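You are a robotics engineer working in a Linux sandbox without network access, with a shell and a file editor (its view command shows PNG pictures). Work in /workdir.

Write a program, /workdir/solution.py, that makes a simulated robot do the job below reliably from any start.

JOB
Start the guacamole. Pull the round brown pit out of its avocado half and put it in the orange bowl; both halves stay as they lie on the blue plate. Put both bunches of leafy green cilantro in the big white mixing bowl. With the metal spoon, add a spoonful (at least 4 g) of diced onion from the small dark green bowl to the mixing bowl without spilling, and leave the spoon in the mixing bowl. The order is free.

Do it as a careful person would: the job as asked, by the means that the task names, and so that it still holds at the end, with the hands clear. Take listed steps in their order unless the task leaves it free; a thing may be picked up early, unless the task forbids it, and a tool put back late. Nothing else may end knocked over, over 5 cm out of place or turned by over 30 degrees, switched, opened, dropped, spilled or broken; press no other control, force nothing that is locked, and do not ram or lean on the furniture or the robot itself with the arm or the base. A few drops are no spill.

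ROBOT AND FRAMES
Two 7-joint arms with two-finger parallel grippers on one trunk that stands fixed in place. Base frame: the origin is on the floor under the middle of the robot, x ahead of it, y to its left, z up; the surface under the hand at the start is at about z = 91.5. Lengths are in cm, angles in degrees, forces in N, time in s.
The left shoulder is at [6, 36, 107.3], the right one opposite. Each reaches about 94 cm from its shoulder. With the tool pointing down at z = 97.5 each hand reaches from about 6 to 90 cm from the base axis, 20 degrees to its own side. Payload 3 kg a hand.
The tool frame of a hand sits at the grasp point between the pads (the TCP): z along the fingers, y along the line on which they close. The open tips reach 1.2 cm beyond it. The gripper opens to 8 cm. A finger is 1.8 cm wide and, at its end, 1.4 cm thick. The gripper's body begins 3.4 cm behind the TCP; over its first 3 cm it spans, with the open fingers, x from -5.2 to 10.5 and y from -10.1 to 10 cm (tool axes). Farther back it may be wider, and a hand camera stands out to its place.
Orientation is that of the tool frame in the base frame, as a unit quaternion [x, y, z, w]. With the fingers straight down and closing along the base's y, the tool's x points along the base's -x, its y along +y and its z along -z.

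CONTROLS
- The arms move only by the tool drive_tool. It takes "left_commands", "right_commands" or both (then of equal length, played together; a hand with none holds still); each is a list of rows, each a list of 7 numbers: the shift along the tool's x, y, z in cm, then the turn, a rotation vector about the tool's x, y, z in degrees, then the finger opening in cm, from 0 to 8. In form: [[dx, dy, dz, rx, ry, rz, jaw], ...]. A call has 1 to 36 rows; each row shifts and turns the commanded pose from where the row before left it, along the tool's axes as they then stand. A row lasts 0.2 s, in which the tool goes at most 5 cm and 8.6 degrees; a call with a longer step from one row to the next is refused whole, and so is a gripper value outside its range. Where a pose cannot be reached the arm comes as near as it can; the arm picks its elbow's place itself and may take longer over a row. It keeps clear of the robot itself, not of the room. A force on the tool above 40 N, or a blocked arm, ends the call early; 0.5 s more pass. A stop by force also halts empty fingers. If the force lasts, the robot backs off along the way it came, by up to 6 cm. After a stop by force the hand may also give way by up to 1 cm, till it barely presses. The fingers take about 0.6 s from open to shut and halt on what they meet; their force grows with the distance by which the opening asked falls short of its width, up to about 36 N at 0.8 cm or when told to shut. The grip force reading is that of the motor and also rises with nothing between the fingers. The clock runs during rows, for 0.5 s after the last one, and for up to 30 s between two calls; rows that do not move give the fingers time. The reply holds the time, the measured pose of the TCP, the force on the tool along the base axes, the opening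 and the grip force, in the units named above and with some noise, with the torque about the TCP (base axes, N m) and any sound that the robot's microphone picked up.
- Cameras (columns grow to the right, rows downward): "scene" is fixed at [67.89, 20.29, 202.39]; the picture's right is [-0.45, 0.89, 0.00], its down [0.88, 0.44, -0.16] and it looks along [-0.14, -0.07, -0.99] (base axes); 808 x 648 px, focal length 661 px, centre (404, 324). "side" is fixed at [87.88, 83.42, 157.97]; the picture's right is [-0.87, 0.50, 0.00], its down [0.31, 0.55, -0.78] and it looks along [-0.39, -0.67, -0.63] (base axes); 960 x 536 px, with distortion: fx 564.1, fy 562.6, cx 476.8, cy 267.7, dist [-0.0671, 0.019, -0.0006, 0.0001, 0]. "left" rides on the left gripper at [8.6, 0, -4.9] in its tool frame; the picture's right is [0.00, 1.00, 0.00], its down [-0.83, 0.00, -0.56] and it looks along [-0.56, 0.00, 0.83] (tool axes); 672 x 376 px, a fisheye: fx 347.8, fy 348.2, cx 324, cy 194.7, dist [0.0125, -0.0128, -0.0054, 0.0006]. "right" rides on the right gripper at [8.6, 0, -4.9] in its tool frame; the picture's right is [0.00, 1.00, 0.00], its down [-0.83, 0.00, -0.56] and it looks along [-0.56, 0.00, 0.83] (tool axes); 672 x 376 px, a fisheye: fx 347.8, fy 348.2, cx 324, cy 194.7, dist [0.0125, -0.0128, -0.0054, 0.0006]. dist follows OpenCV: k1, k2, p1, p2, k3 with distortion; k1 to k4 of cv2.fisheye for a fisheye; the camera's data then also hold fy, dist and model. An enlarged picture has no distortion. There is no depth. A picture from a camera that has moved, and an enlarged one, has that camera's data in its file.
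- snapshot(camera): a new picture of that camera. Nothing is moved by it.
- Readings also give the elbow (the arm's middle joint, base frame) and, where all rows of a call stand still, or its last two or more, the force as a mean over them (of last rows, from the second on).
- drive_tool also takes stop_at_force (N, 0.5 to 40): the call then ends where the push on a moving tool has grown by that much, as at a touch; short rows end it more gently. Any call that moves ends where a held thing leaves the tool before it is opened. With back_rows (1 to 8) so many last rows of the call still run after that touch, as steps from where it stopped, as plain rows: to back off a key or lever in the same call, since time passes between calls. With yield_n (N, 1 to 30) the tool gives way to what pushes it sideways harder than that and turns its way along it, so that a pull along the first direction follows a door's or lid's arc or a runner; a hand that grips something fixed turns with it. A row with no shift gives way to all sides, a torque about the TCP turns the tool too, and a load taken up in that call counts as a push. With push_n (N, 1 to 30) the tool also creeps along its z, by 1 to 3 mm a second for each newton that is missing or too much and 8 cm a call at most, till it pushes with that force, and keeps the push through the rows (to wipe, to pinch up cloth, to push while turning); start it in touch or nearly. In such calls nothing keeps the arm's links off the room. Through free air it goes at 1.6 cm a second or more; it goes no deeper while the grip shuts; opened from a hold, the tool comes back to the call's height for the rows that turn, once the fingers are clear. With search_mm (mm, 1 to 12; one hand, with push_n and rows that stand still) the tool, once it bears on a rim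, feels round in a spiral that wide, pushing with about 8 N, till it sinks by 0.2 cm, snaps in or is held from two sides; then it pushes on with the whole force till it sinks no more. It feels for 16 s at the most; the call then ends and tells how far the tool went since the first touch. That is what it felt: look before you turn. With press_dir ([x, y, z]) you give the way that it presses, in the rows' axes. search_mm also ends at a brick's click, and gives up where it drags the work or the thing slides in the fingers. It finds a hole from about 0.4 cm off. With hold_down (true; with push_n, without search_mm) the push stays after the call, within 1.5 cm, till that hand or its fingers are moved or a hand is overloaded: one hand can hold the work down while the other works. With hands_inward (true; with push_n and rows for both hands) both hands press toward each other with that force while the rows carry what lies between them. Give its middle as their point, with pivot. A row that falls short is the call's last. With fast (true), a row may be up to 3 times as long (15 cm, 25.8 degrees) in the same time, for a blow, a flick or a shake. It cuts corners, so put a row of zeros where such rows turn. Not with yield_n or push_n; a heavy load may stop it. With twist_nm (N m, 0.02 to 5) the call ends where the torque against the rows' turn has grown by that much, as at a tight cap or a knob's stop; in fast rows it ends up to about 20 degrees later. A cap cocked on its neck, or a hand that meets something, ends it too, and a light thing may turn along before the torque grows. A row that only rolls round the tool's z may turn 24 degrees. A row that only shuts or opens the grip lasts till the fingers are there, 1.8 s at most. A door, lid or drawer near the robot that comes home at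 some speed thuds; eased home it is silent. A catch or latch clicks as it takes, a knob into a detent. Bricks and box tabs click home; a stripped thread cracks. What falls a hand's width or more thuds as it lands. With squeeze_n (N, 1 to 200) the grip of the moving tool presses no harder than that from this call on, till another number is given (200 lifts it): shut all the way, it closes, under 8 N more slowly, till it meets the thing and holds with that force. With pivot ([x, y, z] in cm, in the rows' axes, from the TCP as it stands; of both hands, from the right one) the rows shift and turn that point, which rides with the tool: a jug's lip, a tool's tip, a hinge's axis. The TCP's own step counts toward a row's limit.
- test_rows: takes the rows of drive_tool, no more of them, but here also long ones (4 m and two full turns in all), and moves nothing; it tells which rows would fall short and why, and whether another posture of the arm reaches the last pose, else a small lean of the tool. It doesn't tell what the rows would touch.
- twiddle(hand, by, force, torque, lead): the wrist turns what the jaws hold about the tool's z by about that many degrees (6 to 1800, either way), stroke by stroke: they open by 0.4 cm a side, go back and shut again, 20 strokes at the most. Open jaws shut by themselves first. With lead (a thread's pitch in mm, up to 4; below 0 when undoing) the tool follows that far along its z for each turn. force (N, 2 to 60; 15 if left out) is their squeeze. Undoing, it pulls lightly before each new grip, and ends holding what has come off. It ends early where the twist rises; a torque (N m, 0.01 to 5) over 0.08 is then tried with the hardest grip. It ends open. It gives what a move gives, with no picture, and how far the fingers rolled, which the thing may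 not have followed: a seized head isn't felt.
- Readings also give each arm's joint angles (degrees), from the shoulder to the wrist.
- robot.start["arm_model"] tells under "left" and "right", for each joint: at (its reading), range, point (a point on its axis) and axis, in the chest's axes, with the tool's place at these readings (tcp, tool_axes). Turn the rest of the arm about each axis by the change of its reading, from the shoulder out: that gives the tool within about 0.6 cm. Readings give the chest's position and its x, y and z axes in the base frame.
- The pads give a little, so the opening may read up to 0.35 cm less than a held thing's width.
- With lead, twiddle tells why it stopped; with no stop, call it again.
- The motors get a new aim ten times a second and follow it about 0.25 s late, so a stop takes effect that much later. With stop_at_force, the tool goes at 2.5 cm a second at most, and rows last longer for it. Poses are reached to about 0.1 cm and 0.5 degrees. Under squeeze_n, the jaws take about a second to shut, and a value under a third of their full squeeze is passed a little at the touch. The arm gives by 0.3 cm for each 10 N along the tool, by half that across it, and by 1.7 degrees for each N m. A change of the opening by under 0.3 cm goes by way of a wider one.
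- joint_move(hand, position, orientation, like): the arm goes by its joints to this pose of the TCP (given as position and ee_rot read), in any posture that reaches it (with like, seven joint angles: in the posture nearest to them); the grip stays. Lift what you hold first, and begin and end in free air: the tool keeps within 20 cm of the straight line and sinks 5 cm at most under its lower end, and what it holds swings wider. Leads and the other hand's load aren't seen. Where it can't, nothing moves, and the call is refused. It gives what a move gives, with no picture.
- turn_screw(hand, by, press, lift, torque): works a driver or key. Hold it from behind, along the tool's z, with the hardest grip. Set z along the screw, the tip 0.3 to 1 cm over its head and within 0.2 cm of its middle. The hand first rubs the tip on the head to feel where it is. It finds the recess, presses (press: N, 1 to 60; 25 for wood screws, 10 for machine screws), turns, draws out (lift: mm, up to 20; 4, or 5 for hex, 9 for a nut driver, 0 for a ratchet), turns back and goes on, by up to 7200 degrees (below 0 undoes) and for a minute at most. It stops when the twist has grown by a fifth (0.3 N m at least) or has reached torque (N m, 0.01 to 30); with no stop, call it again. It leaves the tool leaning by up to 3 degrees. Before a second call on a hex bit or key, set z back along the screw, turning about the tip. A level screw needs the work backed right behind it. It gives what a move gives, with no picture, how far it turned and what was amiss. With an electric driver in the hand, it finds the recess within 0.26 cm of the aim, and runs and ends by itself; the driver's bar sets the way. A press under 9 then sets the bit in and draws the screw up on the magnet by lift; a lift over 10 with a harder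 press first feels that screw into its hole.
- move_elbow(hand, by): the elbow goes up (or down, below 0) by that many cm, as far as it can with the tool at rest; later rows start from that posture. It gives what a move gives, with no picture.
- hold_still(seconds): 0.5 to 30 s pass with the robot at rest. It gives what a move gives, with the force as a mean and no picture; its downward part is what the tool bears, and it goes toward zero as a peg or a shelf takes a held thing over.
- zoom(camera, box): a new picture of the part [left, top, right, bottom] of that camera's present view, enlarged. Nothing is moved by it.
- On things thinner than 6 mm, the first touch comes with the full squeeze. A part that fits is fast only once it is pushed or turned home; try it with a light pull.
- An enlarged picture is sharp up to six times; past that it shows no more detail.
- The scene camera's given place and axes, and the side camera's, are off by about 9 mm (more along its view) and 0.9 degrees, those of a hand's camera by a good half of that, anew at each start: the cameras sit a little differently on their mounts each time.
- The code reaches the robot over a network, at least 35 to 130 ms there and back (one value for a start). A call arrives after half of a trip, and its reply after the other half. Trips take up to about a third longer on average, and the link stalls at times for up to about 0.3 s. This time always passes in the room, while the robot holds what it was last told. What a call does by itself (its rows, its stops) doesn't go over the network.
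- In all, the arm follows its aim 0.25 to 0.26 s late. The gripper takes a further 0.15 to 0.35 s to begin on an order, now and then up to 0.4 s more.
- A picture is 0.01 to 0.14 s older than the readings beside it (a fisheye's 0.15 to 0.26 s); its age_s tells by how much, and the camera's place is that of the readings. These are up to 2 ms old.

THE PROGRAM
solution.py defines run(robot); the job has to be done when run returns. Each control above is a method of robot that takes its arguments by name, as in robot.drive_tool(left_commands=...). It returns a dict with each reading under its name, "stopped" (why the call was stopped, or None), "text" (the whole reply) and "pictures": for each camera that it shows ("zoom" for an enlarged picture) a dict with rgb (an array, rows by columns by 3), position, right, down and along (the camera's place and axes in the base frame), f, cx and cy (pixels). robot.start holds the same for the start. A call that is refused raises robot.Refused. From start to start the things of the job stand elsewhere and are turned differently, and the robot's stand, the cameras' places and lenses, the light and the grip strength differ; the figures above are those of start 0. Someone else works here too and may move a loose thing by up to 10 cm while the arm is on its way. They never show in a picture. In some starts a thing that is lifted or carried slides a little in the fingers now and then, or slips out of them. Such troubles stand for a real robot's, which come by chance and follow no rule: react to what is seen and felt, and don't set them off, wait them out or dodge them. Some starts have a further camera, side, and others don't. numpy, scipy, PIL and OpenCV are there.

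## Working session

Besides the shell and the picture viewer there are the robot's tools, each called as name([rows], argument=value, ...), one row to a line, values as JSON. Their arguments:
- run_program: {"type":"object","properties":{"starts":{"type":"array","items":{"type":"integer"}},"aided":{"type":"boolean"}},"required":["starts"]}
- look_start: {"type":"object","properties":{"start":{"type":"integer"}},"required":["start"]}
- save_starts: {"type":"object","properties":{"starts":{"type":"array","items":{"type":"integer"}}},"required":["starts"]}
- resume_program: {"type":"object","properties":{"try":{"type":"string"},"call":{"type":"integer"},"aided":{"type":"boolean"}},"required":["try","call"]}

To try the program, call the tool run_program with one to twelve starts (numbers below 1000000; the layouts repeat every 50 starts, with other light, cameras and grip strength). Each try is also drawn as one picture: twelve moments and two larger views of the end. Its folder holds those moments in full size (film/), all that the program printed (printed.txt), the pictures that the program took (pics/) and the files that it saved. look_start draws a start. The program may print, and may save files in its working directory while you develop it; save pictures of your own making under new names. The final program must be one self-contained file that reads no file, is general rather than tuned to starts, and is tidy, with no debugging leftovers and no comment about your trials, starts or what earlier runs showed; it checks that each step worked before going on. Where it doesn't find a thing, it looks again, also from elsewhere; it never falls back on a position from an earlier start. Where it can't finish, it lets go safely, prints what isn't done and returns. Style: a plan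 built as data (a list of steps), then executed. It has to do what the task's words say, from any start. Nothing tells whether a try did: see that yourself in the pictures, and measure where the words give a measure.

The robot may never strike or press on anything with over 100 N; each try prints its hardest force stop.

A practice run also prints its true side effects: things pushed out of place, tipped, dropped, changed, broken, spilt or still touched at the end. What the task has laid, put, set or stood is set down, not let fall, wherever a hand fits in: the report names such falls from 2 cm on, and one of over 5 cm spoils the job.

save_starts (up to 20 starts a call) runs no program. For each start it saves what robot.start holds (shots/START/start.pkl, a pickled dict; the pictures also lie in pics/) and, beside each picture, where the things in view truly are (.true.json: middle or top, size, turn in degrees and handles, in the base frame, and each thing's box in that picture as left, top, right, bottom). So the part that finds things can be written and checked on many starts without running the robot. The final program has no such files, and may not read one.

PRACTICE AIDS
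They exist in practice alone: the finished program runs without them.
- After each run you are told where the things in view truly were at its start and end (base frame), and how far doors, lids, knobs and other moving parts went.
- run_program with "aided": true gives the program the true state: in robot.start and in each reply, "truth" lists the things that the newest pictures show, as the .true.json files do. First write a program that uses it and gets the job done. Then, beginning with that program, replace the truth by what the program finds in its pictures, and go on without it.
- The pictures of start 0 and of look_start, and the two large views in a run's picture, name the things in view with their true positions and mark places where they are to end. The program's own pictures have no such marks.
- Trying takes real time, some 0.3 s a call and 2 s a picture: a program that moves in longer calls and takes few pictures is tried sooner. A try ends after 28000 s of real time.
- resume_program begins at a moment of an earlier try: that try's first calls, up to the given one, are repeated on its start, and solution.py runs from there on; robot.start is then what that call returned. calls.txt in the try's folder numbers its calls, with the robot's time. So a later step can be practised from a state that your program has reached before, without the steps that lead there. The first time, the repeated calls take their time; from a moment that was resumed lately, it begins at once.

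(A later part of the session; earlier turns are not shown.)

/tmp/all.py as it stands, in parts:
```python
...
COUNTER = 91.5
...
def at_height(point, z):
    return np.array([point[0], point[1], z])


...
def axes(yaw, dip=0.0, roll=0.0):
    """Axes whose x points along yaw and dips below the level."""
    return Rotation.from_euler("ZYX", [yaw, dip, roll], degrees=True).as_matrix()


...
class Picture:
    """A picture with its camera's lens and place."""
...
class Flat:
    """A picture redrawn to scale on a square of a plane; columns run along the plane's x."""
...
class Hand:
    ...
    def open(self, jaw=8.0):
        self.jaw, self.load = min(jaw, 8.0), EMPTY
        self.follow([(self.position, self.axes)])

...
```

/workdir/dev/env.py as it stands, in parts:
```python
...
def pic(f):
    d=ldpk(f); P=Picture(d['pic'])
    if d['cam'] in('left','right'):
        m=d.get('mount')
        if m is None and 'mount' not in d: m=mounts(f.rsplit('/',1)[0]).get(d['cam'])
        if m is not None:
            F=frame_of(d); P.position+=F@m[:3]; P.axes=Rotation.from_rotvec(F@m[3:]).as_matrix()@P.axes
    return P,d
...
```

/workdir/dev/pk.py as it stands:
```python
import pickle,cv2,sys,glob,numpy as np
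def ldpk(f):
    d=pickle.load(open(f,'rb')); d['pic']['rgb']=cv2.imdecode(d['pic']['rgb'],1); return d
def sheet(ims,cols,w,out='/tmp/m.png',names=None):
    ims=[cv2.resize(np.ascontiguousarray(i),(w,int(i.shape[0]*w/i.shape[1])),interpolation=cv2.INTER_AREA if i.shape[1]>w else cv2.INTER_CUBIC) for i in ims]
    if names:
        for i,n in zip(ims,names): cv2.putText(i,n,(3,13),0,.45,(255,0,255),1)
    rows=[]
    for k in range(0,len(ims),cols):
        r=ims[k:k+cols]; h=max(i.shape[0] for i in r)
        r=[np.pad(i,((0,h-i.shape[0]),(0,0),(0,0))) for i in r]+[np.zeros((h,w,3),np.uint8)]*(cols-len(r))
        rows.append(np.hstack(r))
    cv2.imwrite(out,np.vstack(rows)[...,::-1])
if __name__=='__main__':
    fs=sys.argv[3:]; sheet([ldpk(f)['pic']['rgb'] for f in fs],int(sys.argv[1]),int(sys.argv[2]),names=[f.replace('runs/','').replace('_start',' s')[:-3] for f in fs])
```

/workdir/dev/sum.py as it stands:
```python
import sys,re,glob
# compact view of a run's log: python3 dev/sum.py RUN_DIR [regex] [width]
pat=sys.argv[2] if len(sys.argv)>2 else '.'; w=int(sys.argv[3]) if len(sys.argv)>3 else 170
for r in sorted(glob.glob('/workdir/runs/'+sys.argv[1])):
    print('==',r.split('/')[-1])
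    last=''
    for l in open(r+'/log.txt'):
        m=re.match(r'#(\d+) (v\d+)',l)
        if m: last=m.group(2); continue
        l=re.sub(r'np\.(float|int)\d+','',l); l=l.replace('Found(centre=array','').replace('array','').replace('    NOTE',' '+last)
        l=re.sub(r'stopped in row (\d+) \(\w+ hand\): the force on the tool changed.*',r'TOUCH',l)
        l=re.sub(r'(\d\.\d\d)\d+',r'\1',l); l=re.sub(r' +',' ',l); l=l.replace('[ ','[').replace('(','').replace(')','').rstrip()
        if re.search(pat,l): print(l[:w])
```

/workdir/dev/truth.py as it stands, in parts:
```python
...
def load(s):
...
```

View /workdir/runs/032_start24/film.png

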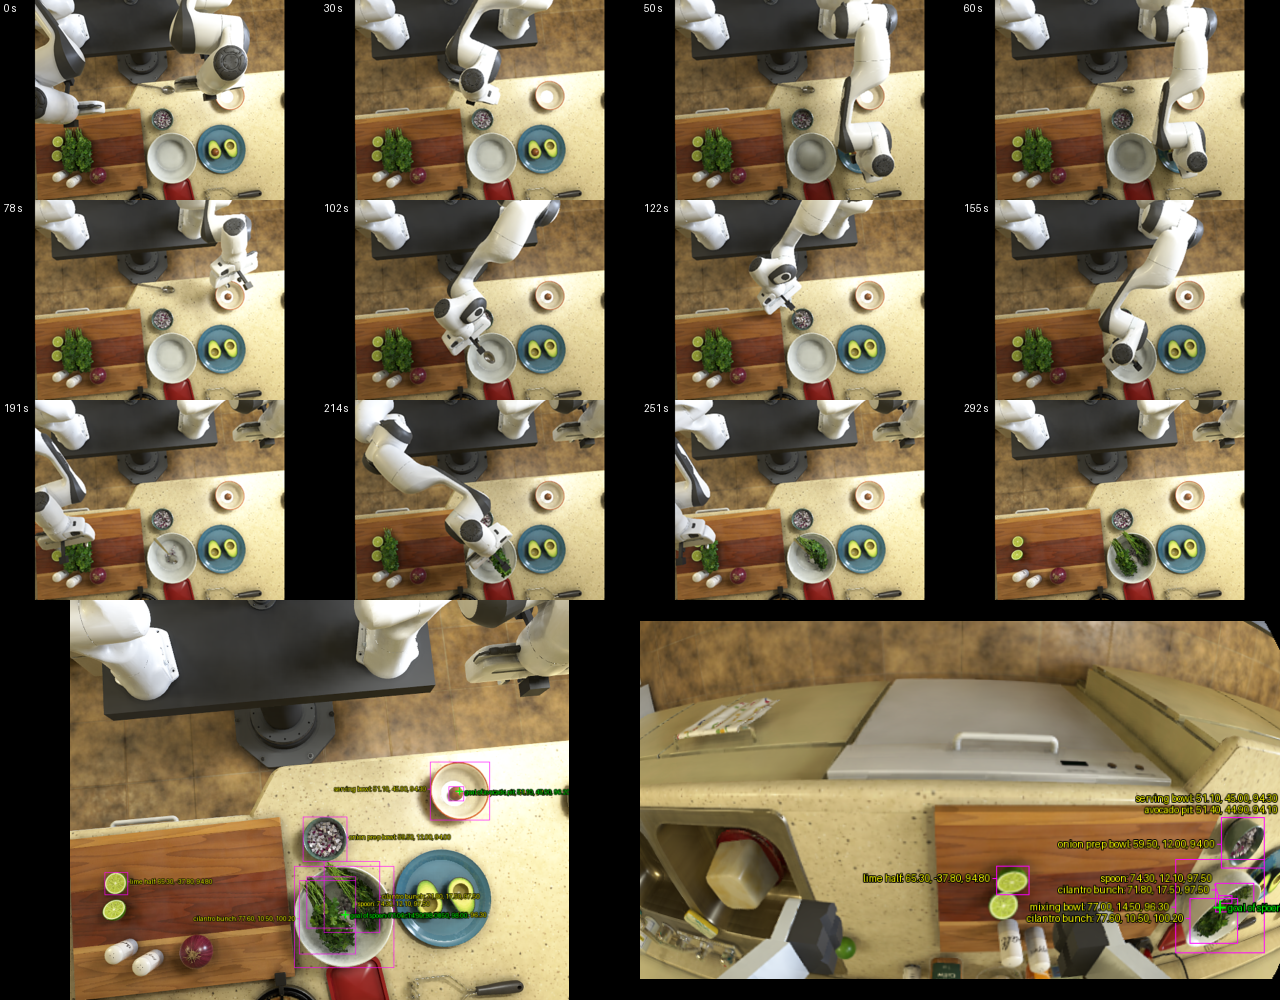

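```bash
cd /workdir; for s in 24 25 26 27 28 29 30 31 32 33; do echo "== $s"; python3 dev/sum.py "032_start$s" 'straddle|cilantro|grip<take_bunch|move<take_bunch|lower<put_bunch|ease' 150 | grep -v '^==' | sed -E 's/\[-?[0-9]+( +-?[0-9]+){6}\]//; s/<take_bunch//; s/, dtype=float32//' | awk '!/move<straddle/ || /lower/' | tail -n 14; done
```

```text
== 24
#97 201.3 move<lower<straddle [68.23 -24.42 97.37] w 8.0 F [0.8, 0.0, 0.0]  TOUCH
#99 205.1 grip [68.17 -24.43 97.76] w 4.89 F [-0.2, 0.5, -0.2] 
#100 205.8 grip [68.17 -24.43 97.76] w 4.84 F [0.0, -0.1, -0.1] 
#101 208.6 move [68.25 -24.58 109.57] w 4.84 F [0.5, -0.9, -0.4] 
#105 219.5 move<lower<put_bunch [73.28 15.23 101.7 ] w 4.73 F [0.0, 0.0, -0.4]  TOUCH
 v30 cilantro [67.43, -32.56, 97.5 ], yaw=3 [[0.81, 1.04, 0.05]]
 v31 cilantro [68.4 , -32.57, 97.5 ], yaw=6 [[0.75, 0.99, 0.04]]
#114 253.8 move [68.36 -32.53 104.28] w 8.01 F [0.1, -0.3, 0.5] 
#118 260.1 move<lower<straddle [68.23 -32.58 97.36] w 8.01 F [-0.9, -0.2, -0.2] 
#119 262.0 move<lower<straddle [68.32 -32.48 96.43] w 8.01 F [-0.2, 0.1, 0.5]  TOUCH
#121 265.1 grip [68.38 -32.61 96.68] w 5.56 F [-0.5, -0.7, 0.0] 
#122 265.9 grip [68.39 -32.62 96.7 ] w 5.47 F [1.1, -0.9, 0.5] 
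#123 268.8 move [68.31 -32.56 109.45] w 5.35 F [0.1, 0.5, 0.1] 
#127 279.2 move<lower<put_bunch [76.47 10.35 102.92] w 5.38 F [0.1, 0.4, 0.3]  TOUCH
== 25
#142 301.2 grip [63.46 -19.38 98.01] w 4.97 F [-1.0, -0.3, -0.3] 
#143 303.9 move [63.47 -19.39 109.45] w 4.97 F [-0.1, -0.4, -0.5] 
#147 314.5 move<lower<put_bunch [68.35 19.95 102.17] w 4.91 F [1.1, 0.9, 0.2]  TOUCH
 v39 cilantro [65.03, -29.5 , 97.5 ], yaw=6 [[1.01, 1.1 , 0.12]]
 v40 cilantro [63.16, -27.86, 97.5 ], yaw=6 [[0.67, 0.91, 0.04]]
 v41 cilantro [63.29, -27.72, 97.5 ], yaw=6 [[0.7 , 0.94, 0.04]]
#158 354.2 move [63.18 -27.74 103.8 ] w 7.98 F [0.7, -0.6, 0.6] 
#162 360.5 move<lower<straddle [63.26 -27.72 97.44] w 7.98 F [-0.2, -0.1, 0.2] 
#163 362.5 move<lower<straddle [63.29 -27.73 96.37] w 7.98 F [0.3, 0.2, 0.4]  TOUCH
#165 365.2 grip [63.26 -27.68 96.66] w 5.65 F [-0.7, -0.6, 0.6] 
#166 366.1 grip [63.26 -27.69 96.69] w 5.53 F [0.3, 0.2, 0.7] 
#167 366.9 grip [63.27 -27.68 96.69] w 5.53 F [0.4, -0.1, -0.5] 
#168 369.8 move [63.29 -27.66 109.44] w 5.53 F [-0.5, -0.8, -1.2] 
#172 382.3 move<lower<put_bunch [71.88 15.32 101.39] w 5.51 F [0.0, 0.6, 0.1]  TOUCH
== 26
 v57 cilantro [68.74, -32.91, 97.5 ], yaw=6 [[0.95, 0.98, 0.08]]
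#229 574.5 move [68.65 -32.87 104.09] w 8.0 F [-0.7, 0.0, 0.0] 
#233 581.1 move<lower<straddle [68.91 -32.91 97.4 ] w 8.0 F [-0.4, -0.3, -0.8] 
#234 582.9 move<lower<straddle [68.89 -32.91 96.68] w 8.0 F [0.4, 0.9, 0.1]  TOUCH
#236 586.0 grip [68.89 -32.9 97.01] w 5.39 F [-0.3, -0.3, 0.7] 
#237 586.9 grip [68.88 -32.86 97. ] w 5.37 F [0.1, -0.1, 1.1] 
#238 589.9 move [68.85 -32.89 109.5 ] w 5.38 F [0.8, -0.8, 0.0] 
#242 600.5 move<lower<put_bunch [76.34 10.75 103.59] w 5.04 F [0.1, -0.6, 0.0]  TOUCH
#243 601.4 move<ease_stems_off_rim<put_bunch [76.31 10.72 104.02] w 5.04 F [0.2, -0.4, 0.5] 
#244 603.6 move<ease_stems_off_rim<put_bunch [77.31 11.35 104.01] w 5.04 F [-0.4, 0.2, -0.3] 
#245 605.3 move<lower<ease_stems_off_rim<put_bunch [77.26 11.34 103.36] w 5.05 F [0.8, 0.0, 0.2]  TOUCH
#246 606.2 move<ease_stems_off_rim<put_bunch [77.28 11.31 103.73] w 5.04 F [-0.3, 0.5, -1.2] 
#247 608.4 move<ease_stems_off_rim<put_bunch [78.33 12.14 103.8 ] w 4.97 F [0.3, -0.5, -1.0] 
#248 610.5 move<lower<ease_stems_off_rim<put_bunch [78.29 12.18 102.12] w 4.97 F [0.4, 0.0, -0.7]  TOUCH
== 27
#99 203.5 grip [63.37 -24.37 97.49] w 4.89 F [-0.3, -0.1, -0.7] 
#100 204.3 grip [63.37 -24.37 97.49] w 4.83 F [0.3, 0.5, 0.6] 
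#101 207.3 move [63.35 -24.37 109.51] w 4.83 F [0.2, 0.3, 0.1] 
#105 217.8 move<lower<put_bunch [68.39 14.68 101.85] w 4.79 F [-0.2, -0.7, -0.8]  TOUCH
 v30 cilantro [64.12, -33.63, 97.5 ], yaw=6 [[0.93, 1.1 , 0.11]]
 v31 cilantro [63.73, -32.96, 97.5 ], yaw=9 [[0.76, 0.9 , 0.01]]
#114 253.1 move [63.87 -32.97 103.87] w 8.0 F [0.0, 0.3, 0.2] 
#118 259.5 move<lower<straddle [63.66 -32.94 97.37] w 8.0 F [-0.5, -0.2, 1.2] 
#119 261.3 move<lower<straddle [63.62 -32.9 96.41] w 8.0 F [-0.4, -0.4, 0.3]  TOUCH
#121 264.7 grip [63.64 -32.97 96.79] w 5.48 F [-0.5, -1.0, 0.1] 
#122 265.5 grip [63.63 -32.95 96.81] w 5.38 F [-0.8, -0.1, 3.1] 
#123 266.3 grip [63.63 -32.95 96.81] w 5.38 F [0.0, -0.3, 2.7] 
#124 269.2 move [63.66 -33.04 109.56] w 5.19 F [-0.6, -0.5, -0.2] 
#128 279.8 move<lower<put_bunch [71.74 11.16 102.63] w 5.22 F [-0.2, -0.7, 0.0]  TOUCH
== 28
#123 267.0 grip [68.27 -24.26 97.81] w 4.74 F [0.3, 0.3, -0.2] 
#124 269.9 move [68.32 -24.29 109.56] w 4.74 F [-1.1, -0.1, -0.4] 
#128 280.6 move<lower<put_bunch [73.28 15.07 102. ] w 4.71 F [0.2, -0.3, 0.2]  TOUCH
 v35 cilantro [68.09, -30.15, 97.5 ], yaw=354 [[0.94, 0.98, 0.13]]
 v36 cilantro [68.33, -32.41, 97.5 ], yaw=6 [[0.71, 0.99, 0.04]]
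 v37 cilantro [68.29, -32.43, 97.5 ], yaw=6 [[0.71, 1. , 0.04]]
#139 320.1 move [68.23 -32.51 104.11] w 8.02 F [0.3, -0.5, -0.8] 
#143 326.9 move<lower<straddle [68.28 -32.33 97.42] w 8.02 F [0.5, -0.1, -0.2] 
#144 328.9 move<lower<straddle [68.38 -32.39 96.53] w 8.02 F [-0.2, -0.1, 0.6]  TOUCH
#146 331.6 grip [68.37 -32.37 96.86] w 6.09 F [0.3, -0.5, -0.2] 
#147 332.8 grip [68.36 -32.37 96.87] w 5.44 F [1.0, -0.5, 1.2] 
#148 333.6 grip [68.35 -32.39 96.88] w 5.42 F [-0.5, 0.2, 0.4] 
#149 336.7 move [68.34 -32.42 109.51] w 5.42 F [0.2, -0.2, -0.4] 
#153 347.6 move<lower<put_bunch [76.52 10.4 103.02] w 5.44 F [1.4, 0.3, 0.2]  TOUCH
== 29
#125 274.1 grip [68.21 -29.81 97.77] w 4.78 F [-0.1, 0.3, 0.2] 
#126 276.9 move [68.31 -29.78 109.6 ] w 4.78 F [0.8, -0.5, -0.2] 
#130 287.7 move<lower<put_bunch [73.5 10.21 101.93] w 4.79 F [-0.3, 0.2, 0.1]  TOUCH
 v38 cilantro [66.43, -37.54, 97.5 ], yaw=3 [[0.89, 1.12, 0.06]]
 v39 cilantro [68.56, -38.17, 97.5 ], yaw=6 [[0.69, 0.98, 0.04]]
 v40 cilantro [68.51, -38.18, 97.5 ], yaw=6 [[0.7 , 0.96, 0.04]]
#141 327.1 move [68.71 -38.39 103.73] w 7.98 F [-0.3, 0.1, -0.1] 
#145 333.6 move<lower<straddle [68.42 -38.05 97.33] w 7.98 F [0.0, 0.1, 0.3] 
#146 335.6 move<lower<straddle [68.48 -37.98 96.41] w 7.98 F [-1.3, 0.5, 1.9]  TOUCH
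#148 338.8 grip [68.37 -37.99 96.64] w 5.66 F [-0.3, -0.2, 0.0] 
#149 339.6 grip [68.37 -38. 96.63] w 5.55 F [-0.6, -0.2, -0.5] 
#150 340.4 grip [68.37 -37.99 96.63] w 5.55 F [0.4, -0.7, -0.4] 
#151 343.4 move [68.3 -38.03 109.4 ] w 5.55 F [-0.4, 0.0, -0.3] 
#155 354.3 move<lower<put_bunch [75.98 5.48 102.17] w 5.55 F [0.3, -0.2, 0.2]  TOUCH
== 30
#110 234.0 move<lower<straddle [68.67 -24.55 97.08] w 7.98 F [-0.3, 0.0, 0.2]  TOUCH
#112 237.7 grip [68.67 -24.58 97.42] w 5.01 F [-0.6, -0.2, -0.1] 
#113 238.4 grip [68.67 -24.58 97.42] w 4.93 F [-0.2, 0.0, 0.7] 
#114 241.4 move [68.64 -24.53 109.55] w 4.93 F [0.6, -0.4, -0.3] 
#118 252.1 move<lower<put_bunch [73.75 15.19 101.35] w 4.89 F [0.0, -0.2, 0.4]  TOUCH
 v31 cilantro [68.08, -32.24, 97.5 ], yaw=6 [[1.1 , 1.14, 0.11]]
 v32 cilantro [68.93, -33.05, 97.5 ], yaw=9 [[0.74, 0.95, 0.04]]
#128 287.6 move [69.05 -32.95 104.02] w 8.0 F [-0.2, 0.5, 0.0] 
#132 293.9 move<lower<straddle [68.81 -33.08 97.41] w 8.0 F [-1.1, 0.1, -0.3] 
#133 295.7 move<lower<straddle [68.75 -33.09 96.55] w 8.0 F [0.5, -1.3, -0.1]  TOUCH
#135 299.0 grip [68.82 -33.11 96.87] w 5.48 F [0.0, -0.6, -0.1] 
#136 299.8 grip [68.82 -33.11 96.87] w 5.45 F [-0.8, -0.1, 0.4] 
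#137 302.8 move [68.81 -33.14 109.45] w 5.41 F [-0.9, 0.1, -0.5] 
#141 313.4 move<lower<put_bunch [76.8 10.42 102.46] w 5.49 F [0.5, 0.1, -0.6]  TOUCH
== 31
 v36 cilantro [68.72, -32.83, 97.5 ], yaw=6 [[0.77, 0.96, 0.04]]
#136 306.8 move [68.76 -32.95 104.01] w 7.98 F [0.1, 0.9, 0.2] 
#140 313.4 move<lower<straddle [68.66 -32.85 97.46] w 7.97 F [-0.5, 0.3, 0.4] 
#141 315.3 move<lower<straddle [68.71 -32.75 96.56] w 7.98 F [0.4, 0.9, 0.8]  TOUCH
#143 318.7 grip [68.75 -32.83 96.93] w 5.35 F [-0.2, 0.1, -0.1] 
#144 319.5 grip [68.75 -32.84 96.93] w 5.32 F [1.1, -0.5, -0.2] 
#145 322.5 move [68.71 -32.84 109.47] w 5.5 F [0.9, -0.6, -0.1] 
#149 332.8 move<lower<put_bunch [76.82 10.27 103.5 ] w 5.49 F [-0.1, 0.4, 1.1]  TOUCH
#150 333.6 move<ease_stems_off_rim<put_bunch [76.82 10.28 103.93] w 5.49 F [-0.3, 0.3, -0.5] 
#151 335.8 move<ease_stems_off_rim<put_bunch [77.77 10.97 103.9 ] w 5.49 F [0.8, 0.1, -0.5] 
#152 337.4 move<lower<ease_stems_off_rim<put_bunch [77.79 11.02 103.32] w 5.49 F [0.0, 0.5, 0.1]  TOUCH
#153 338.2 move<ease_stems_off_rim<put_bunch [77.78 11.03 103.73] w 5.49 F [0.6, 0.5, -0.4] 
#154 340.4 move<ease_stems_off_rim<put_bunch [78.74 11.69 103.73] w 5.49 F [-0.2, 0.3, 0.9] 
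#155 342.1 move<lower<ease_stems_off_rim<put_bunch [78.78 11.61 103.17] w 5.49 F [-0.1, -1.1, -0.3]  TOUCH
== 32
 v38 cilantro [62.85, -31.9 , 97.5 ], yaw=6 [[0.88, 1.1 , 0.08]]
 v39 cilantro [64.7 , -33.44, 97.5 ], yaw=6 [[0.71, 0.94, 0.01]]
 v40 cilantro [63.95, -33.49, 97.5 ], yaw=6 [[0.7 , 0.89, 0. ]]
#149 342.4 move [63.88 -33.38 103.99] w 8.0 F [0.4, 0.7, -0.4] 
#153 349.1 move<lower<straddle [64.13 -33.74 97.63] w 8.0 F [-0.2, 0.4, 1.4] 
#154 351.1 move<lower<straddle [64.16 -33.67 96.59] w 8.0 F [0.0, 0.8, 0.4]  TOUCH
#156 354.6 grip [63.99 -33.58 97.01] w 5.46 F [0.3, -0.2, 2.7] 
#157 355.4 grip [63.99 -33.59 96.99] w 5.35 F [0.2, 0.6, 3.9] 
#158 356.3 grip [63.99 -33.59 96.99] w 5.36 F [-0.4, 0.7, 3.5] 
#159 359.3 move [64.11 -33.67 109.54] w 5.34 F [-0.3, -0.1, -1.0] 
#163 369.8 move<lower<put_bunch [72.16 10.57 103.26] w 5.32 F [0.4, -0.6, 0.9]  TOUCH
#164 370.6 move<ease_stems_off_rim<put_bunch [72.15 10.61 103.69] w 5.31 F [-0.2, 0.0, -0.1] 
#165 372.8 move<ease_stems_off_rim<put_bunch [73.04 11.28 103.74] w 5.31 F [-0.1, 0.7, -0.9] 
#166 374.6 move<lower<ease_stems_off_rim<put_bunch [73.08 11.38 103. ] w 5.38 F [0.0, -0.5, -0.5]  TOUCH
== 33
#227 531.0 grip [71.29 -23.62 98.18] w 4.84 F [0.7, -0.2, 0.0] 
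#228 531.7 grip [71.29 -23.63 98.18] w 4.83 F [-0.6, 0.0, 0.0] 
#229 534.5 move [71.26 -23.66 109.51] w 4.83 F [-0.6, -0.2, -1.0] 
#233 545.0 move<lower<put_bunch [73.37 15.05 102.51] w 4.77 F [-0.1, 0.8, 0.5]  TOUCH
 v57 cilantro [66.21, -34.61, 97.5 ], yaw=3 [[0.94, 1.12, 0.13]]
 v58 cilantro [68.12, -33.21, 97.5 ], yaw=6 [[0.84, 1.01, 0.04]]
 v59 cilantro [68.31, -33.05, 97.5 ], yaw=6 [[0.79, 1. , 0.04]]
#244 586.3 move [68.4 -32.97 103.75] w 7.97 F [0.3, 0.3, -0.6] 
#248 592.8 move<lower<straddle [68.17 -33.01 97.42] w 7.97 F [-1.2, 0.2, -0.5] 
#249 594.8 move<lower<straddle [68.18 -32.98 96.36] w 7.97 F [0.1, 0.8, 0.4]  TOUCH
#251 598.1 grip [68.19 -33.03 96.65] w 5.6 F [-0.5, -0.2, 0.7] 
#252 598.9 grip [68.19 -33.03 96.65] w 5.57 F [0.0, -0.7, 0.0] 
#253 601.9 move [68.22 -33.1 109.44] w 5.57 F [0.5, -0.5, 0.0] 
#257 615.6 move<lower<put_bunch [76.54 10.55 101.53] w 5.54 F [0.8, -0.7, 0.4]  TOUCH
```

```bash
cd /workdir; python3 dev/sum.py '032_start23' 'bunch|cilantro|mixing' 170 | sed -E 's/<take_bunch//; s/, dtype=float32//' | awk '/cilantro/{n++} n>=2' | head -42; ls runs/032_start23/*.pk | sed -n 26,45p
```

```text
 v30 cilantro [67.88, -24.67, 97.5 ], yaw=9 [[1.92, 1.02, 1.01]]
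#113 239.1 travel<approach [68.07 -24.8 111.53] w 8.0 F [0.4, 0.3, 0.0] [2 -1 8 126 -1 20 -178]
 v31 cilantro [68.23, -24.51, 97.5 ], yaw=6 [[1.88, 0.98, 1. ]]
#115 242.1 move [68.26 -24.49 103.99] w 8.0 F [0.2, -0.6, -0.6] [3 6 6 129 -13 10 -165]
#116 243.1 settle [68.26 -24.48 103.88] w 8.0 F [0.3, -0.2, 0.2] [4 6 6 129 -14 10 -164]
#118 243.9 move<straddle [68.27 -24.48 103.89] w 8.0 F [0.6, 0.0, -0.4] [4 6 6 129 -14 10 -164]
#119 248.5 move<lower<straddle [68.35 -24.55 97.32] w 8.0 F [-0.4, 0.1, 0.8] [9 14 -1 130 -24 1 -154]
#120 249.9 move<lower<straddle [68.33 -24.41 97.15] w 8.0 F [-0.6, 0.0, 0.0] [9 14 -2 130 -25 1 -154] TOUCH
#121 250.7 move<straddle [68.28 -24.45 97.5 ] w 8.0 F [-0.2, 0.2, 0.0] [8 14 -1 130 -24 1 -154]
#122 253.7 grip [68.25 -24.45 97.49] w 4.99 F [0.2, 0.1, -0.1] [10 14 -3 130 -26 1 -152]
#123 254.9 grip [68.26 -24.45 97.48] w 4.9 F [-1.3, 0.0, -0.2] [10 14 -3 130 -26 1 -152]
#124 257.9 move [68.15 -24.38 109.59] w 4.9 F [0.4, 0.3, 0.2] [3 1 8 127 -10 17 -167]
#125 262.9 travel<approach<put_bunch [73.5 15.23 109.62] w 4.89 F [0.1, -1.0, -1.1] [27 48 20 52 -18 56 -172]
 v33 mixing bowl None []
#127 265.1 move<rise<sight<approach<put_bunch [71.34 13.77 117.43] w 4.89 F [0.0, 1.0, 0.4] [26 41 21 53 -17 62 -172]
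 v34 mixing bowl None []
#129 267.3 move<rise<sight<approach<put_bunch [68.22 11.32 125.39] w 4.89 F [-0.2, 0.5, 0.3] [24 33 23 55 -15 69 -173]
 v35 mixing bowl None []
 v36 mixing bowl [75.27, 13.72, 91.5 ], yaw=0.0 [0.56]
#132 271.0 travel<approach<put_bunch [71.53 14.48 109.42] w 4.89 F [1.0, 0.5, -0.1] [26 46 21 54 -18 62 -171]
 v37 mixing bowl None []
#134 273.2 move<rise<sight<approach<put_bunch [69.41 13.1 117.6 ] w 4.89 F [0.8, -1.1, -0.5] [26 40 22 52 -17 70 -172]
 v38 mixing bowl None []
#136 275.4 move<rise<sight<approach<put_bunch [66.11 10.57 125.59] w 4.89 F [-0.6, 0.1, 0.7] [24 32 24 54 -15 76 -172]
 v39 mixing bowl None []
 v40 mixing bowl [75.15, 13.78, 91.5 ], yaw=0.0 [0.60]
#139 279.1 travel<approach<put_bunch [71.23 14.64 109.45] w 4.89 F [-0.8, -0.8, -0.1] [28 46 19 54 -16 63 -172]
 v41 mixing bowl None []
#141 281.3 move<rise<sight<approach<put_bunch [68.96 12.55 117.51] w 4.89 F [-0.1, 0.3, -1.7] [26 39 20 54 -15 70 -172]
 v42 mixing bowl None []
#143 283.5 move<rise<sight<approach<put_bunch [65.73 10.32 125.4 ] w 4.89 F [0.4, -1.6, 0.0] [25 31 22 54 -14 77 -173]
 v43 mixing bowl None []
 v44 mixing bowl [75.24, 13.77, 91.5 ], yaw=0.0 [0.60]
#146 287.2 travel<approach<put_bunch [71.39 14.54 109.46] w 4.89 F [-0.5, -0.8, 0.2] [27 46 20 55 -17 62 -172]
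 v45 mixing bowl None []
#148 289.4 move<rise<sight<approach<put_bunch [69.36 12.99 117.31] w 4.89 F [0.5, -1.0, 0.8] [26 40 21 54 -16 69 -172]
 v46 mixing bowl None []
#150 291.6 move<rise<sight<approach<put_bunch [66.23 10.66 125.39] w 4.89 F [1.2, 0.0, -0.3] [25 32 23 54 -15 76 -173]
 v47 mixing bowl None []
 v48 mixing bowl [75.22, 13.79, 91.5 ], yaw=0.0 [0.62]
#153 295.3 travel<approach<put_bunch [71.25 14.49 109.35] w 4.89 F [0.4, -0.3, 0.3] [26 46 21 56 -18 61 -171]
 v49 mixing bowl None []
runs/032_start23/v115_put_bunch.pk
runs/032_start23/v116_put_bunch-scene.pk
runs/032_start23/v117_put_bunch.pk
runs/032_start23/v118_put_bunch.pk
runs/032_start23/v119_put_bunch.pk
runs/032_start23/v11_put_pit.pk
runs/032_start23/v120_put_bunch-scene.pk
runs/032_start23/v121_put_bunch.pk
runs/032_start23/v122_put_bunch.pk
runs/032_start23/v123_put_bunch.pk
runs/032_start23/v124_put_bunch-scene.pk
runs/032_start23/v125_put_bunch.pk
runs/032_start23/v126_put_bunch.pk
runs/032_start23/v127_put_bunch.pk
runs/032_start23/v128_put_bunch-scene.pk
runs/032_start23/v129_put_bunch.pk
runs/032_start23/v12_pit_is_in_bowl-look_down_on.pk
runs/032_start23/v130_put_bunch.pk
runs/032_start23/v131_put_bunch.pk
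runs/032_start23/v132_put_bunch-scene.pk
```

```bash
cd /workdir; python3 dev/pk.py 2 640 runs/032_start23/v33_*.pk runs/032_start23/v34_*.pk runs/032_start23/v35_*.pk runs/032_start24/v28_*.pk runs/032_start24/v29_*.pk runs/032_start25/v43_*.pk; ls runs/032_start25/v4*.pk
```

```text
runs/032_start25/v40_take_bunch.pk
runs/032_start25/v41_take_bunch.pk
runs/032_start25/v42_take_bunch.pk
runs/032_start25/v43_put_bunch.pk
runs/032_start25/v44_bunches_are_in_bowl.pk
```

View /tmp/m.png

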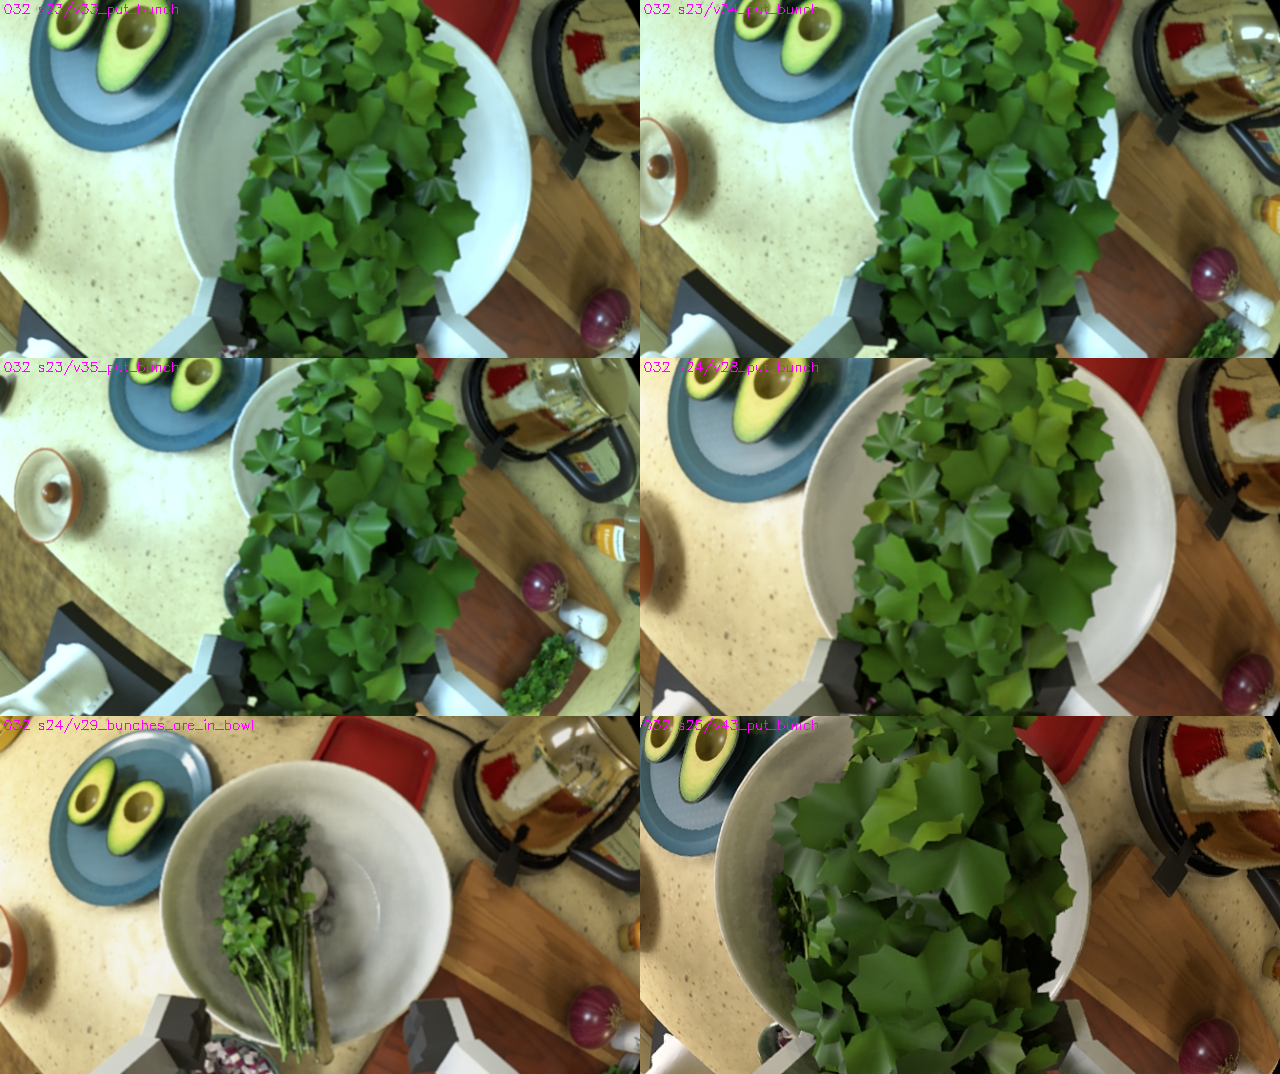

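```bash
cd /workdir; ls shots | wc -l; cat > /tmp/cast.py <<'E'
exec(open('/workdir/dev/env.py').read())
import os
def counter(P,spot,reach=30):
    fl=Flat(P,at_height(spot,COUNTER),reach,2); rgb=fl.rgb[fl.valid].astype(float)
    v=rgb[:,1]; sel=rgb[(v>np.percentile(v,50))&(v<np.percentile(v,90))]
    m=np.median(sel,axis=0); return m
for r in sorted(glob.glob('/workdir/runs/032_start*')+glob.glob('/workdir/runs/024_start*')):
    out=[]
    f=sorted(glob.glob(r+'/v01_*.pk'))[0]; P,d=pic(f); m=counter(P,[60,25,0]); out.append(('S',m))
    for side,tag in(('L','take_pit-use'),('R','take_bunch-use')):
        fs=sorted(glob.glob(r+f'/v*_{tag}.pk'))[:4]
        ms=[]
        for f in fs:
            P,d=pic(f); spot=P.position+P.axes[:,2]*28; ms.append(counter(P,spot,24))
        if ms: out.append((side,np.median(ms,axis=0),np.ptp(np.log(np.array(ms)[:,0]/np.array(ms)[:,1]))))
    print(r[-11:],' '.join(f"{o[0]} r{np.log(o[1][0]/o[1][1]):+.2f} b{np.log(o[1][2]/o[1][1]):+.2f} g{o[1][1]:.0f}"+(f" ({o[2]:.2f})" if len(o)>2 else '')+' |' for o in out))
E
python3 /tmp/cast.py
```

```text
50
024_start11 S r+0.11 b-0.30 g198 | L r+0.12 b-0.32 g144 (0.03) | R r+0.04 b-0.29 g190 (0.04) |
024_start12 S r+0.12 b-0.31 g177 | L r+0.12 b-0.35 g138 (0.03) | R r+0.10 b-0.29 g185 (0.04) |
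024_start14 S r+0.06 b-0.24 g190 | L r+0.08 b-0.23 g152 (0.01) | R r+0.10 b-0.29 g158 (0.03) |
024_start15 S r+0.05 b-0.24 g165 | L r+0.09 b-0.32 g147 (0.03) | R r+0.06 b-0.27 g174 (0.03) |
024_start16 S r+0.07 b-0.26 g189 | L r+0.10 b-0.30 g134 (0.02) | R r+0.06 b-0.26 g170 (0.03) |
024_start17 S r+0.05 b-0.19 g181 | L r+0.10 b-0.29 g141 (0.02) | R r+0.07 b-0.27 g200 (0.02) |
024_start18 S r+0.07 b-0.26 g177 | L r+0.07 b-0.31 g180 (0.02) | R r+0.03 b-0.23 g200 (0.04) |
024_start19 S r+0.05 b-0.19 g175 | L r+0.06 b-0.25 g151 (0.03) | R r+0.13 b-0.27 g174 (0.03) |
024_start21 S r+0.14 b-0.27 g189 | L r+0.07 b-0.25 g148 (0.03) | R r+0.09 b-0.22 g184 (0.04) |
/024_start5 S r+0.21 b-0.39 g106 | L r+0.08 b-0.25 g166 (0.07) |
/024_start8 S r+0.09 b-0.33 g158 | L r+0.13 b-0.35 g140 (0.04) | R r+0.10 b-0.32 g176 (0.01) |
/024_start9 S r+0.08 b-0.26 g209 | L r+0.07 b-0.29 g156 (0.02) | R r+0.08 b-0.28 g164 (0.03) |
032_start22 S r+0.07 b-0.26 g170 | L r+0.08 b-0.28 g152 (0.03) | R r+0.08 b-0.25 g172 (0.02) |
032_start23 S r+0.08 b-0.27 g202 | L r+0.05 b-0.29 g148 (0.02) | R r-0.13 b-0.16 g213 (0.03) |
032_start24 S r+0.11 b-0.27 g215 | L r+0.05 b-0.23 g177 (0.02) | R r+0.06 b-0.27 g204 (0.02) |
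032_start25 S r+0.05 b-0.24 g179 | L r+0.04 b-0.24 g164 (0.03) | R r+0.11 b-0.31 g166 (0.02) |
032_start26 S r+0.07 b-0.25 g196 | L r+0.03 b-0.31 g146 (0.03) | R r+0.06 b-0.27 g166 (0.03) |
032_start27 S r+0.08 b-0.29 g180 | L r+0.13 b-0.36 g118 (0.03) | R r+0.10 b-0.31 g127 (0.03) |
032_start28 S r+0.09 b-0.31 g182 | L r+0.07 b-0.26 g159 (0.04) | R r+0.07 b-0.27 g182 (0.03) |
032_start29 S r+0.02 b-0.15 g224 | L r-0.00 b-0.16 g179 (0.04) | R r+0.01 b-0.18 g196 (0.03) |
032_start30 S r+0.04 b-0.27 g185 | L r+0.09 b-0.33 g156 (0.03) | R r+0.07 b-0.27 g198 (0.03) |
032_start31 S r+0.04 b-0.19 g179 | L r+0.10 b-0.29 g156 (0.04) | R r+0.08 b-0.26 g168 (0.02) |
032_start32 S r+0.09 b-0.27 g211 | L r+0.06 b-0.23 g150 (0.02) | R r+0.10 b-0.27 g195 (0.02) |
032_start33 S r+0.00 b-0.20 g196 | L r+0.02 b-0.20 g152 (0.03) | R r+0.04 b-0.22 g172 (0.03) |
```

```bash
cd /workdir; cat > /tmp/cast2.py <<'E'
exec(open('/workdir/dev/env.py').read())
def counter(P,spot,reach=30):
    fl=Flat(P,at_height(spot,COUNTER),reach,2); rgb=fl.rgb[fl.valid].astype(float)
    v=rgb[:,1]; sel=rgb[(v>np.percentile(v,50))&(v<np.percentile(v,90))]
    return np.median(sel,axis=0)
R=[]
for d in sorted(glob.glob('/workdir/shots/*'),key=lambda s:int(s.split('/')[-1])):
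    st=pickle.load(open(d+'/start.pkl','rb'))
    row=[]
    for cam in('scene','left','right'):
        P=Picture(st['pictures'][cam]); m=counter(P,[65,30,0],25) if cam!='right' else counter(P,[60,20,0],20)
        row+=[np.log(m[0]/m[1]),np.log(m[2]/m[1]),m[1]]
    R.append((int(d.split('/')[-1]),*row))
R=np.array(R); print(np.median(R,0)); print(np.percentile(R,[10,90],axis=0))
for r in R:
    if np.any(np.abs(r-np.median(R,0))[[1,2,4,5,7,8]]>0.1) or r[3]<140: print(r)
E
python3 /tmp/cast2.py; python3 dev/pk.py 3 420 runs/024_start5/v01_*.pk runs/032_start29/v01_*.pk runs/032_start23/v01*.pk runs/032_start23/v26_*.pk runs/032_start23/v31_*.pk runs/032_start23/v29_*.pk
```

```text
[ 24.5    0.07  -0.23 194.5    0.08  -0.27 172.     0.08  -0.27 175.5 ]
[[  4.9    0.04  -0.29 171.9    0.05  -0.33 137.6    0.03  -0.33 151.  ]
 [ 44.1    0.11  -0.16 220.3    0.12  -0.21 205.1    0.13  -0.21 203.5 ]]
[  5.     0.1   -0.24 122.     0.19  -0.46 103.     0.2   -0.47  83.  ]
[ 13.     0.2   -0.33 147.     0.26  -0.56 110.     0.32  -0.58 113.  ]
[ 23.     0.07  -0.25 213.     0.06  -0.28 195.    -0.11  -0.18 203.  ]
[ 29.     0.03  -0.15 237.     0.    -0.17 216.     0.02  -0.19 211.  ]
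[ 37.     0.07  -0.22 209.     0.09  -0.29 145.     0.17  -0.38 159.  ]
[ 45.    -0.02  -0.09 174.     0.05  -0.2  172.     0.01  -0.19 170.  ]
[ 46.     0.04  -0.15 185.     0.01  -0.16 167.     0.03  -0.23 157.  ]
```

View /tmp/m.png

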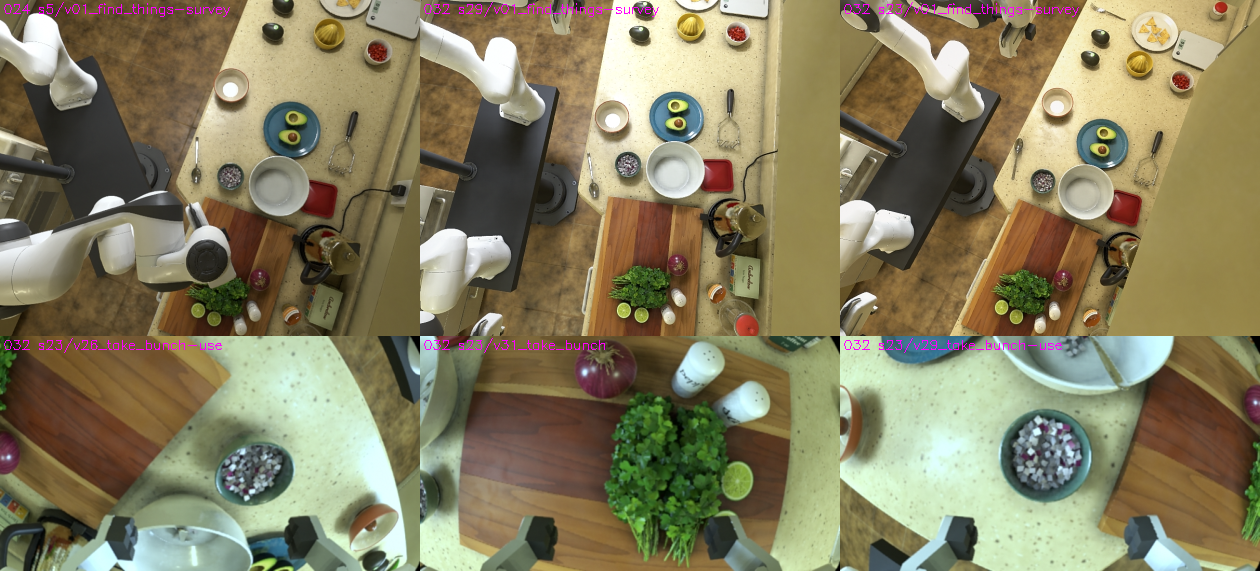

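save_starts(starts=[900,901,902,903,904,905,906,907,908,909,910,911,912,913,914,915,916,917,918,919])

```text
shots/900: start.pkl, pics/000_scene.true.json, pics/000_right.true.json, pics/000_left.true.json, pics/000_side.true.json
shots/901: start.pkl, pics/000_scene.true.json, pics/000_right.true.json, pics/000_left.true.json, pics/000_side.true.json
shots/902: start.pkl, pics/000_scene.true.json, pics/000_right.true.json, pics/000_left.true.json, pics/000_side.true.json
shots/903: start.pkl, pics/000_scene.true.json, pics/000_right.true.json, pics/000_left.true.json, pics/000_side.true.json
shots/904: start.pkl, pics/000_scene.true.json, pics/000_right.true.json, pics/000_left.true.json, pics/000_side.true.json
shots/905: start.pkl, pics/000_scene.true.json, pics/000_right.true.json, pics/000_left.true.json, pics/000_side.true.json
shots/906: start.pkl, pics/000_scene.true.json, pics/000_right.true.json, pics/000_left.true.json, pics/000_side.true.json
shots/907: start.pkl, pics/000_scene.true.json, pics/000_right.true.json, pics/000_left.true.json, pics/000_side.true.json
shots/908: start.pkl, pics/000_scene.true.json, pics/000_right.true.json, pics/000_left.true.json, pics/000_side.true.json
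shots/909: start.pkl, pics/000_scene.true.json, pics/000_right.true.json, pics/000_left.true.json, pics/000_side.true.json
shots/910: start.pkl, pics/000_scene.true.json, pics/000_right.true.json, pics/000_left.true.json, pics/000_side.true.json
shots/911: start.pkl, pics/000_scene.true.json, pics/000_right.true.json, pics/000_left.true.json, pics/000_side.true.json
shots/912: start.pkl, pics/000_scene.true.json, pics/000_right.true.json, pics/000_left.true.json, pics/000_side.true.json
shots/913: start.pkl, pics/000_scene.true.json, pics/000_right.true.json, pics/000_left.true.json, pics/000_side.true.json
shots/914: start.pkl, pics/000_scene.true.json, pics/000_right.true.json, pics/000_left.true.json, pics/000_side.true.json
shots/915: start.pkl, pics/000_scene.true.json, pics/000_right.true.json, pics/000_left.true.json, pics/000_side.true.json
shots/916: start.pkl, pics/000_scene.true.json, pics/000_right.true.json, pics/000_left.true.json, pics/000_side.true.json
shots/917: start.pkl, pics/000_scene.true.json, pics/000_right.true.json, pics/000_left.true.json, pics/000_side.true.json
shots/918: start.pkl, pics/000_scene.true.json, pics/000_right.true.json, pics/000_left.true.json, pics/000_side.true.json
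shots/919: start.pkl, pics/000_scene.true.json, pics/000_right.true.json, pics/000_left.true.json, pics/000_side.true.json
```

save_starts(starts=[920,921,922,923,924,925,926,927,928,929,930,931,932,933,934,935,936,937,938,939])

```text
shots/920: start.pkl, pics/000_scene.true.json, pics/000_right.true.json, pics/000_left.true.json, pics/000_side.true.json
shots/921: start.pkl, pics/000_scene.true.json, pics/000_right.true.json, pics/000_left.true.json, pics/000_side.true.json
shots/922: start.pkl, pics/000_scene.true.json, pics/000_right.true.json, pics/000_left.true.json, pics/000_side.true.json
shots/923: start.pkl, pics/000_scene.true.json, pics/000_right.true.json, pics/000_left.true.json, pics/000_side.true.json
shots/924: start.pkl, pics/000_scene.true.json, pics/000_right.true.json, pics/000_left.true.json, pics/000_side.true.json
shots/925: start.pkl, pics/000_scene.true.json, pics/000_right.true.json, pics/000_left.true.json, pics/000_side.true.json
shots/926: start.pkl, pics/000_scene.true.json, pics/000_right.true.json, pics/000_left.true.json, pics/000_side.true.json
shots/927: start.pkl, pics/000_scene.true.json, pics/000_right.true.json, pics/000_left.true.json, pics/000_side.true.json
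shots/928: start.pkl, pics/000_scene.true.json, pics/000_right.true.json, pics/000_left.true.json, pics/000_side.true.json
shots/929: start.pkl, pics/000_scene.true.json, pics/000_right.true.json, pics/000_left.true.json, pics/000_side.true.json
shots/930: start.pkl, pics/000_scene.true.json, pics/000_right.true.json, pics/000_left.true.json, pics/000_side.true.json
shots/931: start.pkl, pics/000_scene.true.json, pics/000_right.true.json, pics/000_left.true.json, pics/000_side.true.json
shots/932: start.pkl, pics/000_scene.true.json, pics/000_right.true.json, pics/000_left.true.json, pics/000_side.true.json
shots/933: start.pkl, pics/000_scene.true.json, pics/000_right.true.json, pics/000_left.true.json, pics/000_side.true.json
shots/934: start.pkl, pics/000_scene.true.json, pics/000_right.true.json, pics/000_left.true.json, pics/000_side.true.json
shots/935: start.pkl, pics/000_scene.true.json, pics/000_right.true.json, pics/000_left.true.json, pics/000_side.true.json
shots/936: start.pkl, pics/000_scene.true.json, pics/000_right.true.json, pics/000_left.true.json, pics/000_side.true.json
shots/937: start.pkl, pics/000_scene.true.json, pics/000_right.true.json, pics/000_left.true.json, pics/000_side.true.json
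shots/938: start.pkl, pics/000_scene.true.json, pics/000_right.true.json, pics/000_left.true.json, pics/000_side.true.json
shots/939: start.pkl, pics/000_scene.true.json, pics/000_right.true.json, pics/000_left.true.json, pics/000_side.true.json
```

save_starts(starts=[940,941,942,943,944,945,946,947,948,949,950,951,952,953,954,955,956,957,958,959])

```text
shots/940: start.pkl, pics/000_scene.true.json, pics/000_right.true.json, pics/000_left.true.json, pics/000_side.true.json
shots/941: start.pkl, pics/000_scene.true.json, pics/000_right.true.json, pics/000_left.true.json, pics/000_side.true.json
shots/942: start.pkl, pics/000_scene.true.json, pics/000_right.true.json, pics/000_left.true.json, pics/000_side.true.json
shots/943: start.pkl, pics/000_scene.true.json, pics/000_right.true.json, pics/000_left.true.json, pics/000_side.true.json
shots/944: start.pkl, pics/000_scene.true.json, pics/000_right.true.json, pics/000_left.true.json, pics/000_side.true.json
shots/945: start.pkl, pics/000_scene.true.json, pics/000_right.true.json, pics/000_left.true.json, pics/000_side.true.json
shots/946: start.pkl, pics/000_scene.true.json, pics/000_right.true.json, pics/000_left.true.json, pics/000_side.true.json
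shots/947: start.pkl, pics/000_scene.true.json, pics/000_right.true.json, pics/000_left.true.json, pics/000_side.true.json
shots/948: start.pkl, pics/000_scene.true.json, pics/000_right.true.json, pics/000_left.true.json, pics/000_side.true.json
shots/949: start.pkl, pics/000_scene.true.json, pics/000_right.true.json, pics/000_left.true.json, pics/000_side.true.json
shots/950: start.pkl, pics/000_scene.true.json, pics/000_right.true.json, pics/000_left.true.json, pics/000_side.true.json
shots/951: start.pkl, pics/000_scene.true.json, pics/000_right.true.json, pics/000_left.true.json, pics/000_side.true.json
shots/952: start.pkl, pics/000_scene.true.json, pics/000_right.true.json, pics/000_left.true.json, pics/000_side.true.json
shots/953: start.pkl, pics/000_scene.true.json, pics/000_right.true.json, pics/000_left.true.json, pics/000_side.true.json
shots/954: start.pkl, pics/000_scene.true.json, pics/000_right.true.json, pics/000_left.true.json, pics/000_side.true.json
shots/955: start.pkl, pics/000_scene.true.json, pics/000_right.true.json, pics/000_left.true.json, pics/000_side.true.json
shots/956: start.pkl, pics/000_scene.true.json, pics/000_right.true.json, pics/000_left.true.json, pics/000_side.true.json
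shots/957: start.pkl, pics/000_scene.true.json, pics/000_right.true.json, pics/000_left.true.json, pics/000_side.true.json
shots/958: start.pkl, pics/000_scene.true.json, pics/000_right.true.json, pics/000_left.true.json, pics/000_side.true.json
shots/959: start.pkl, pics/000_scene.true.json, pics/000_right.true.json, pics/000_left.true.json, pics/000_side.true.json
```

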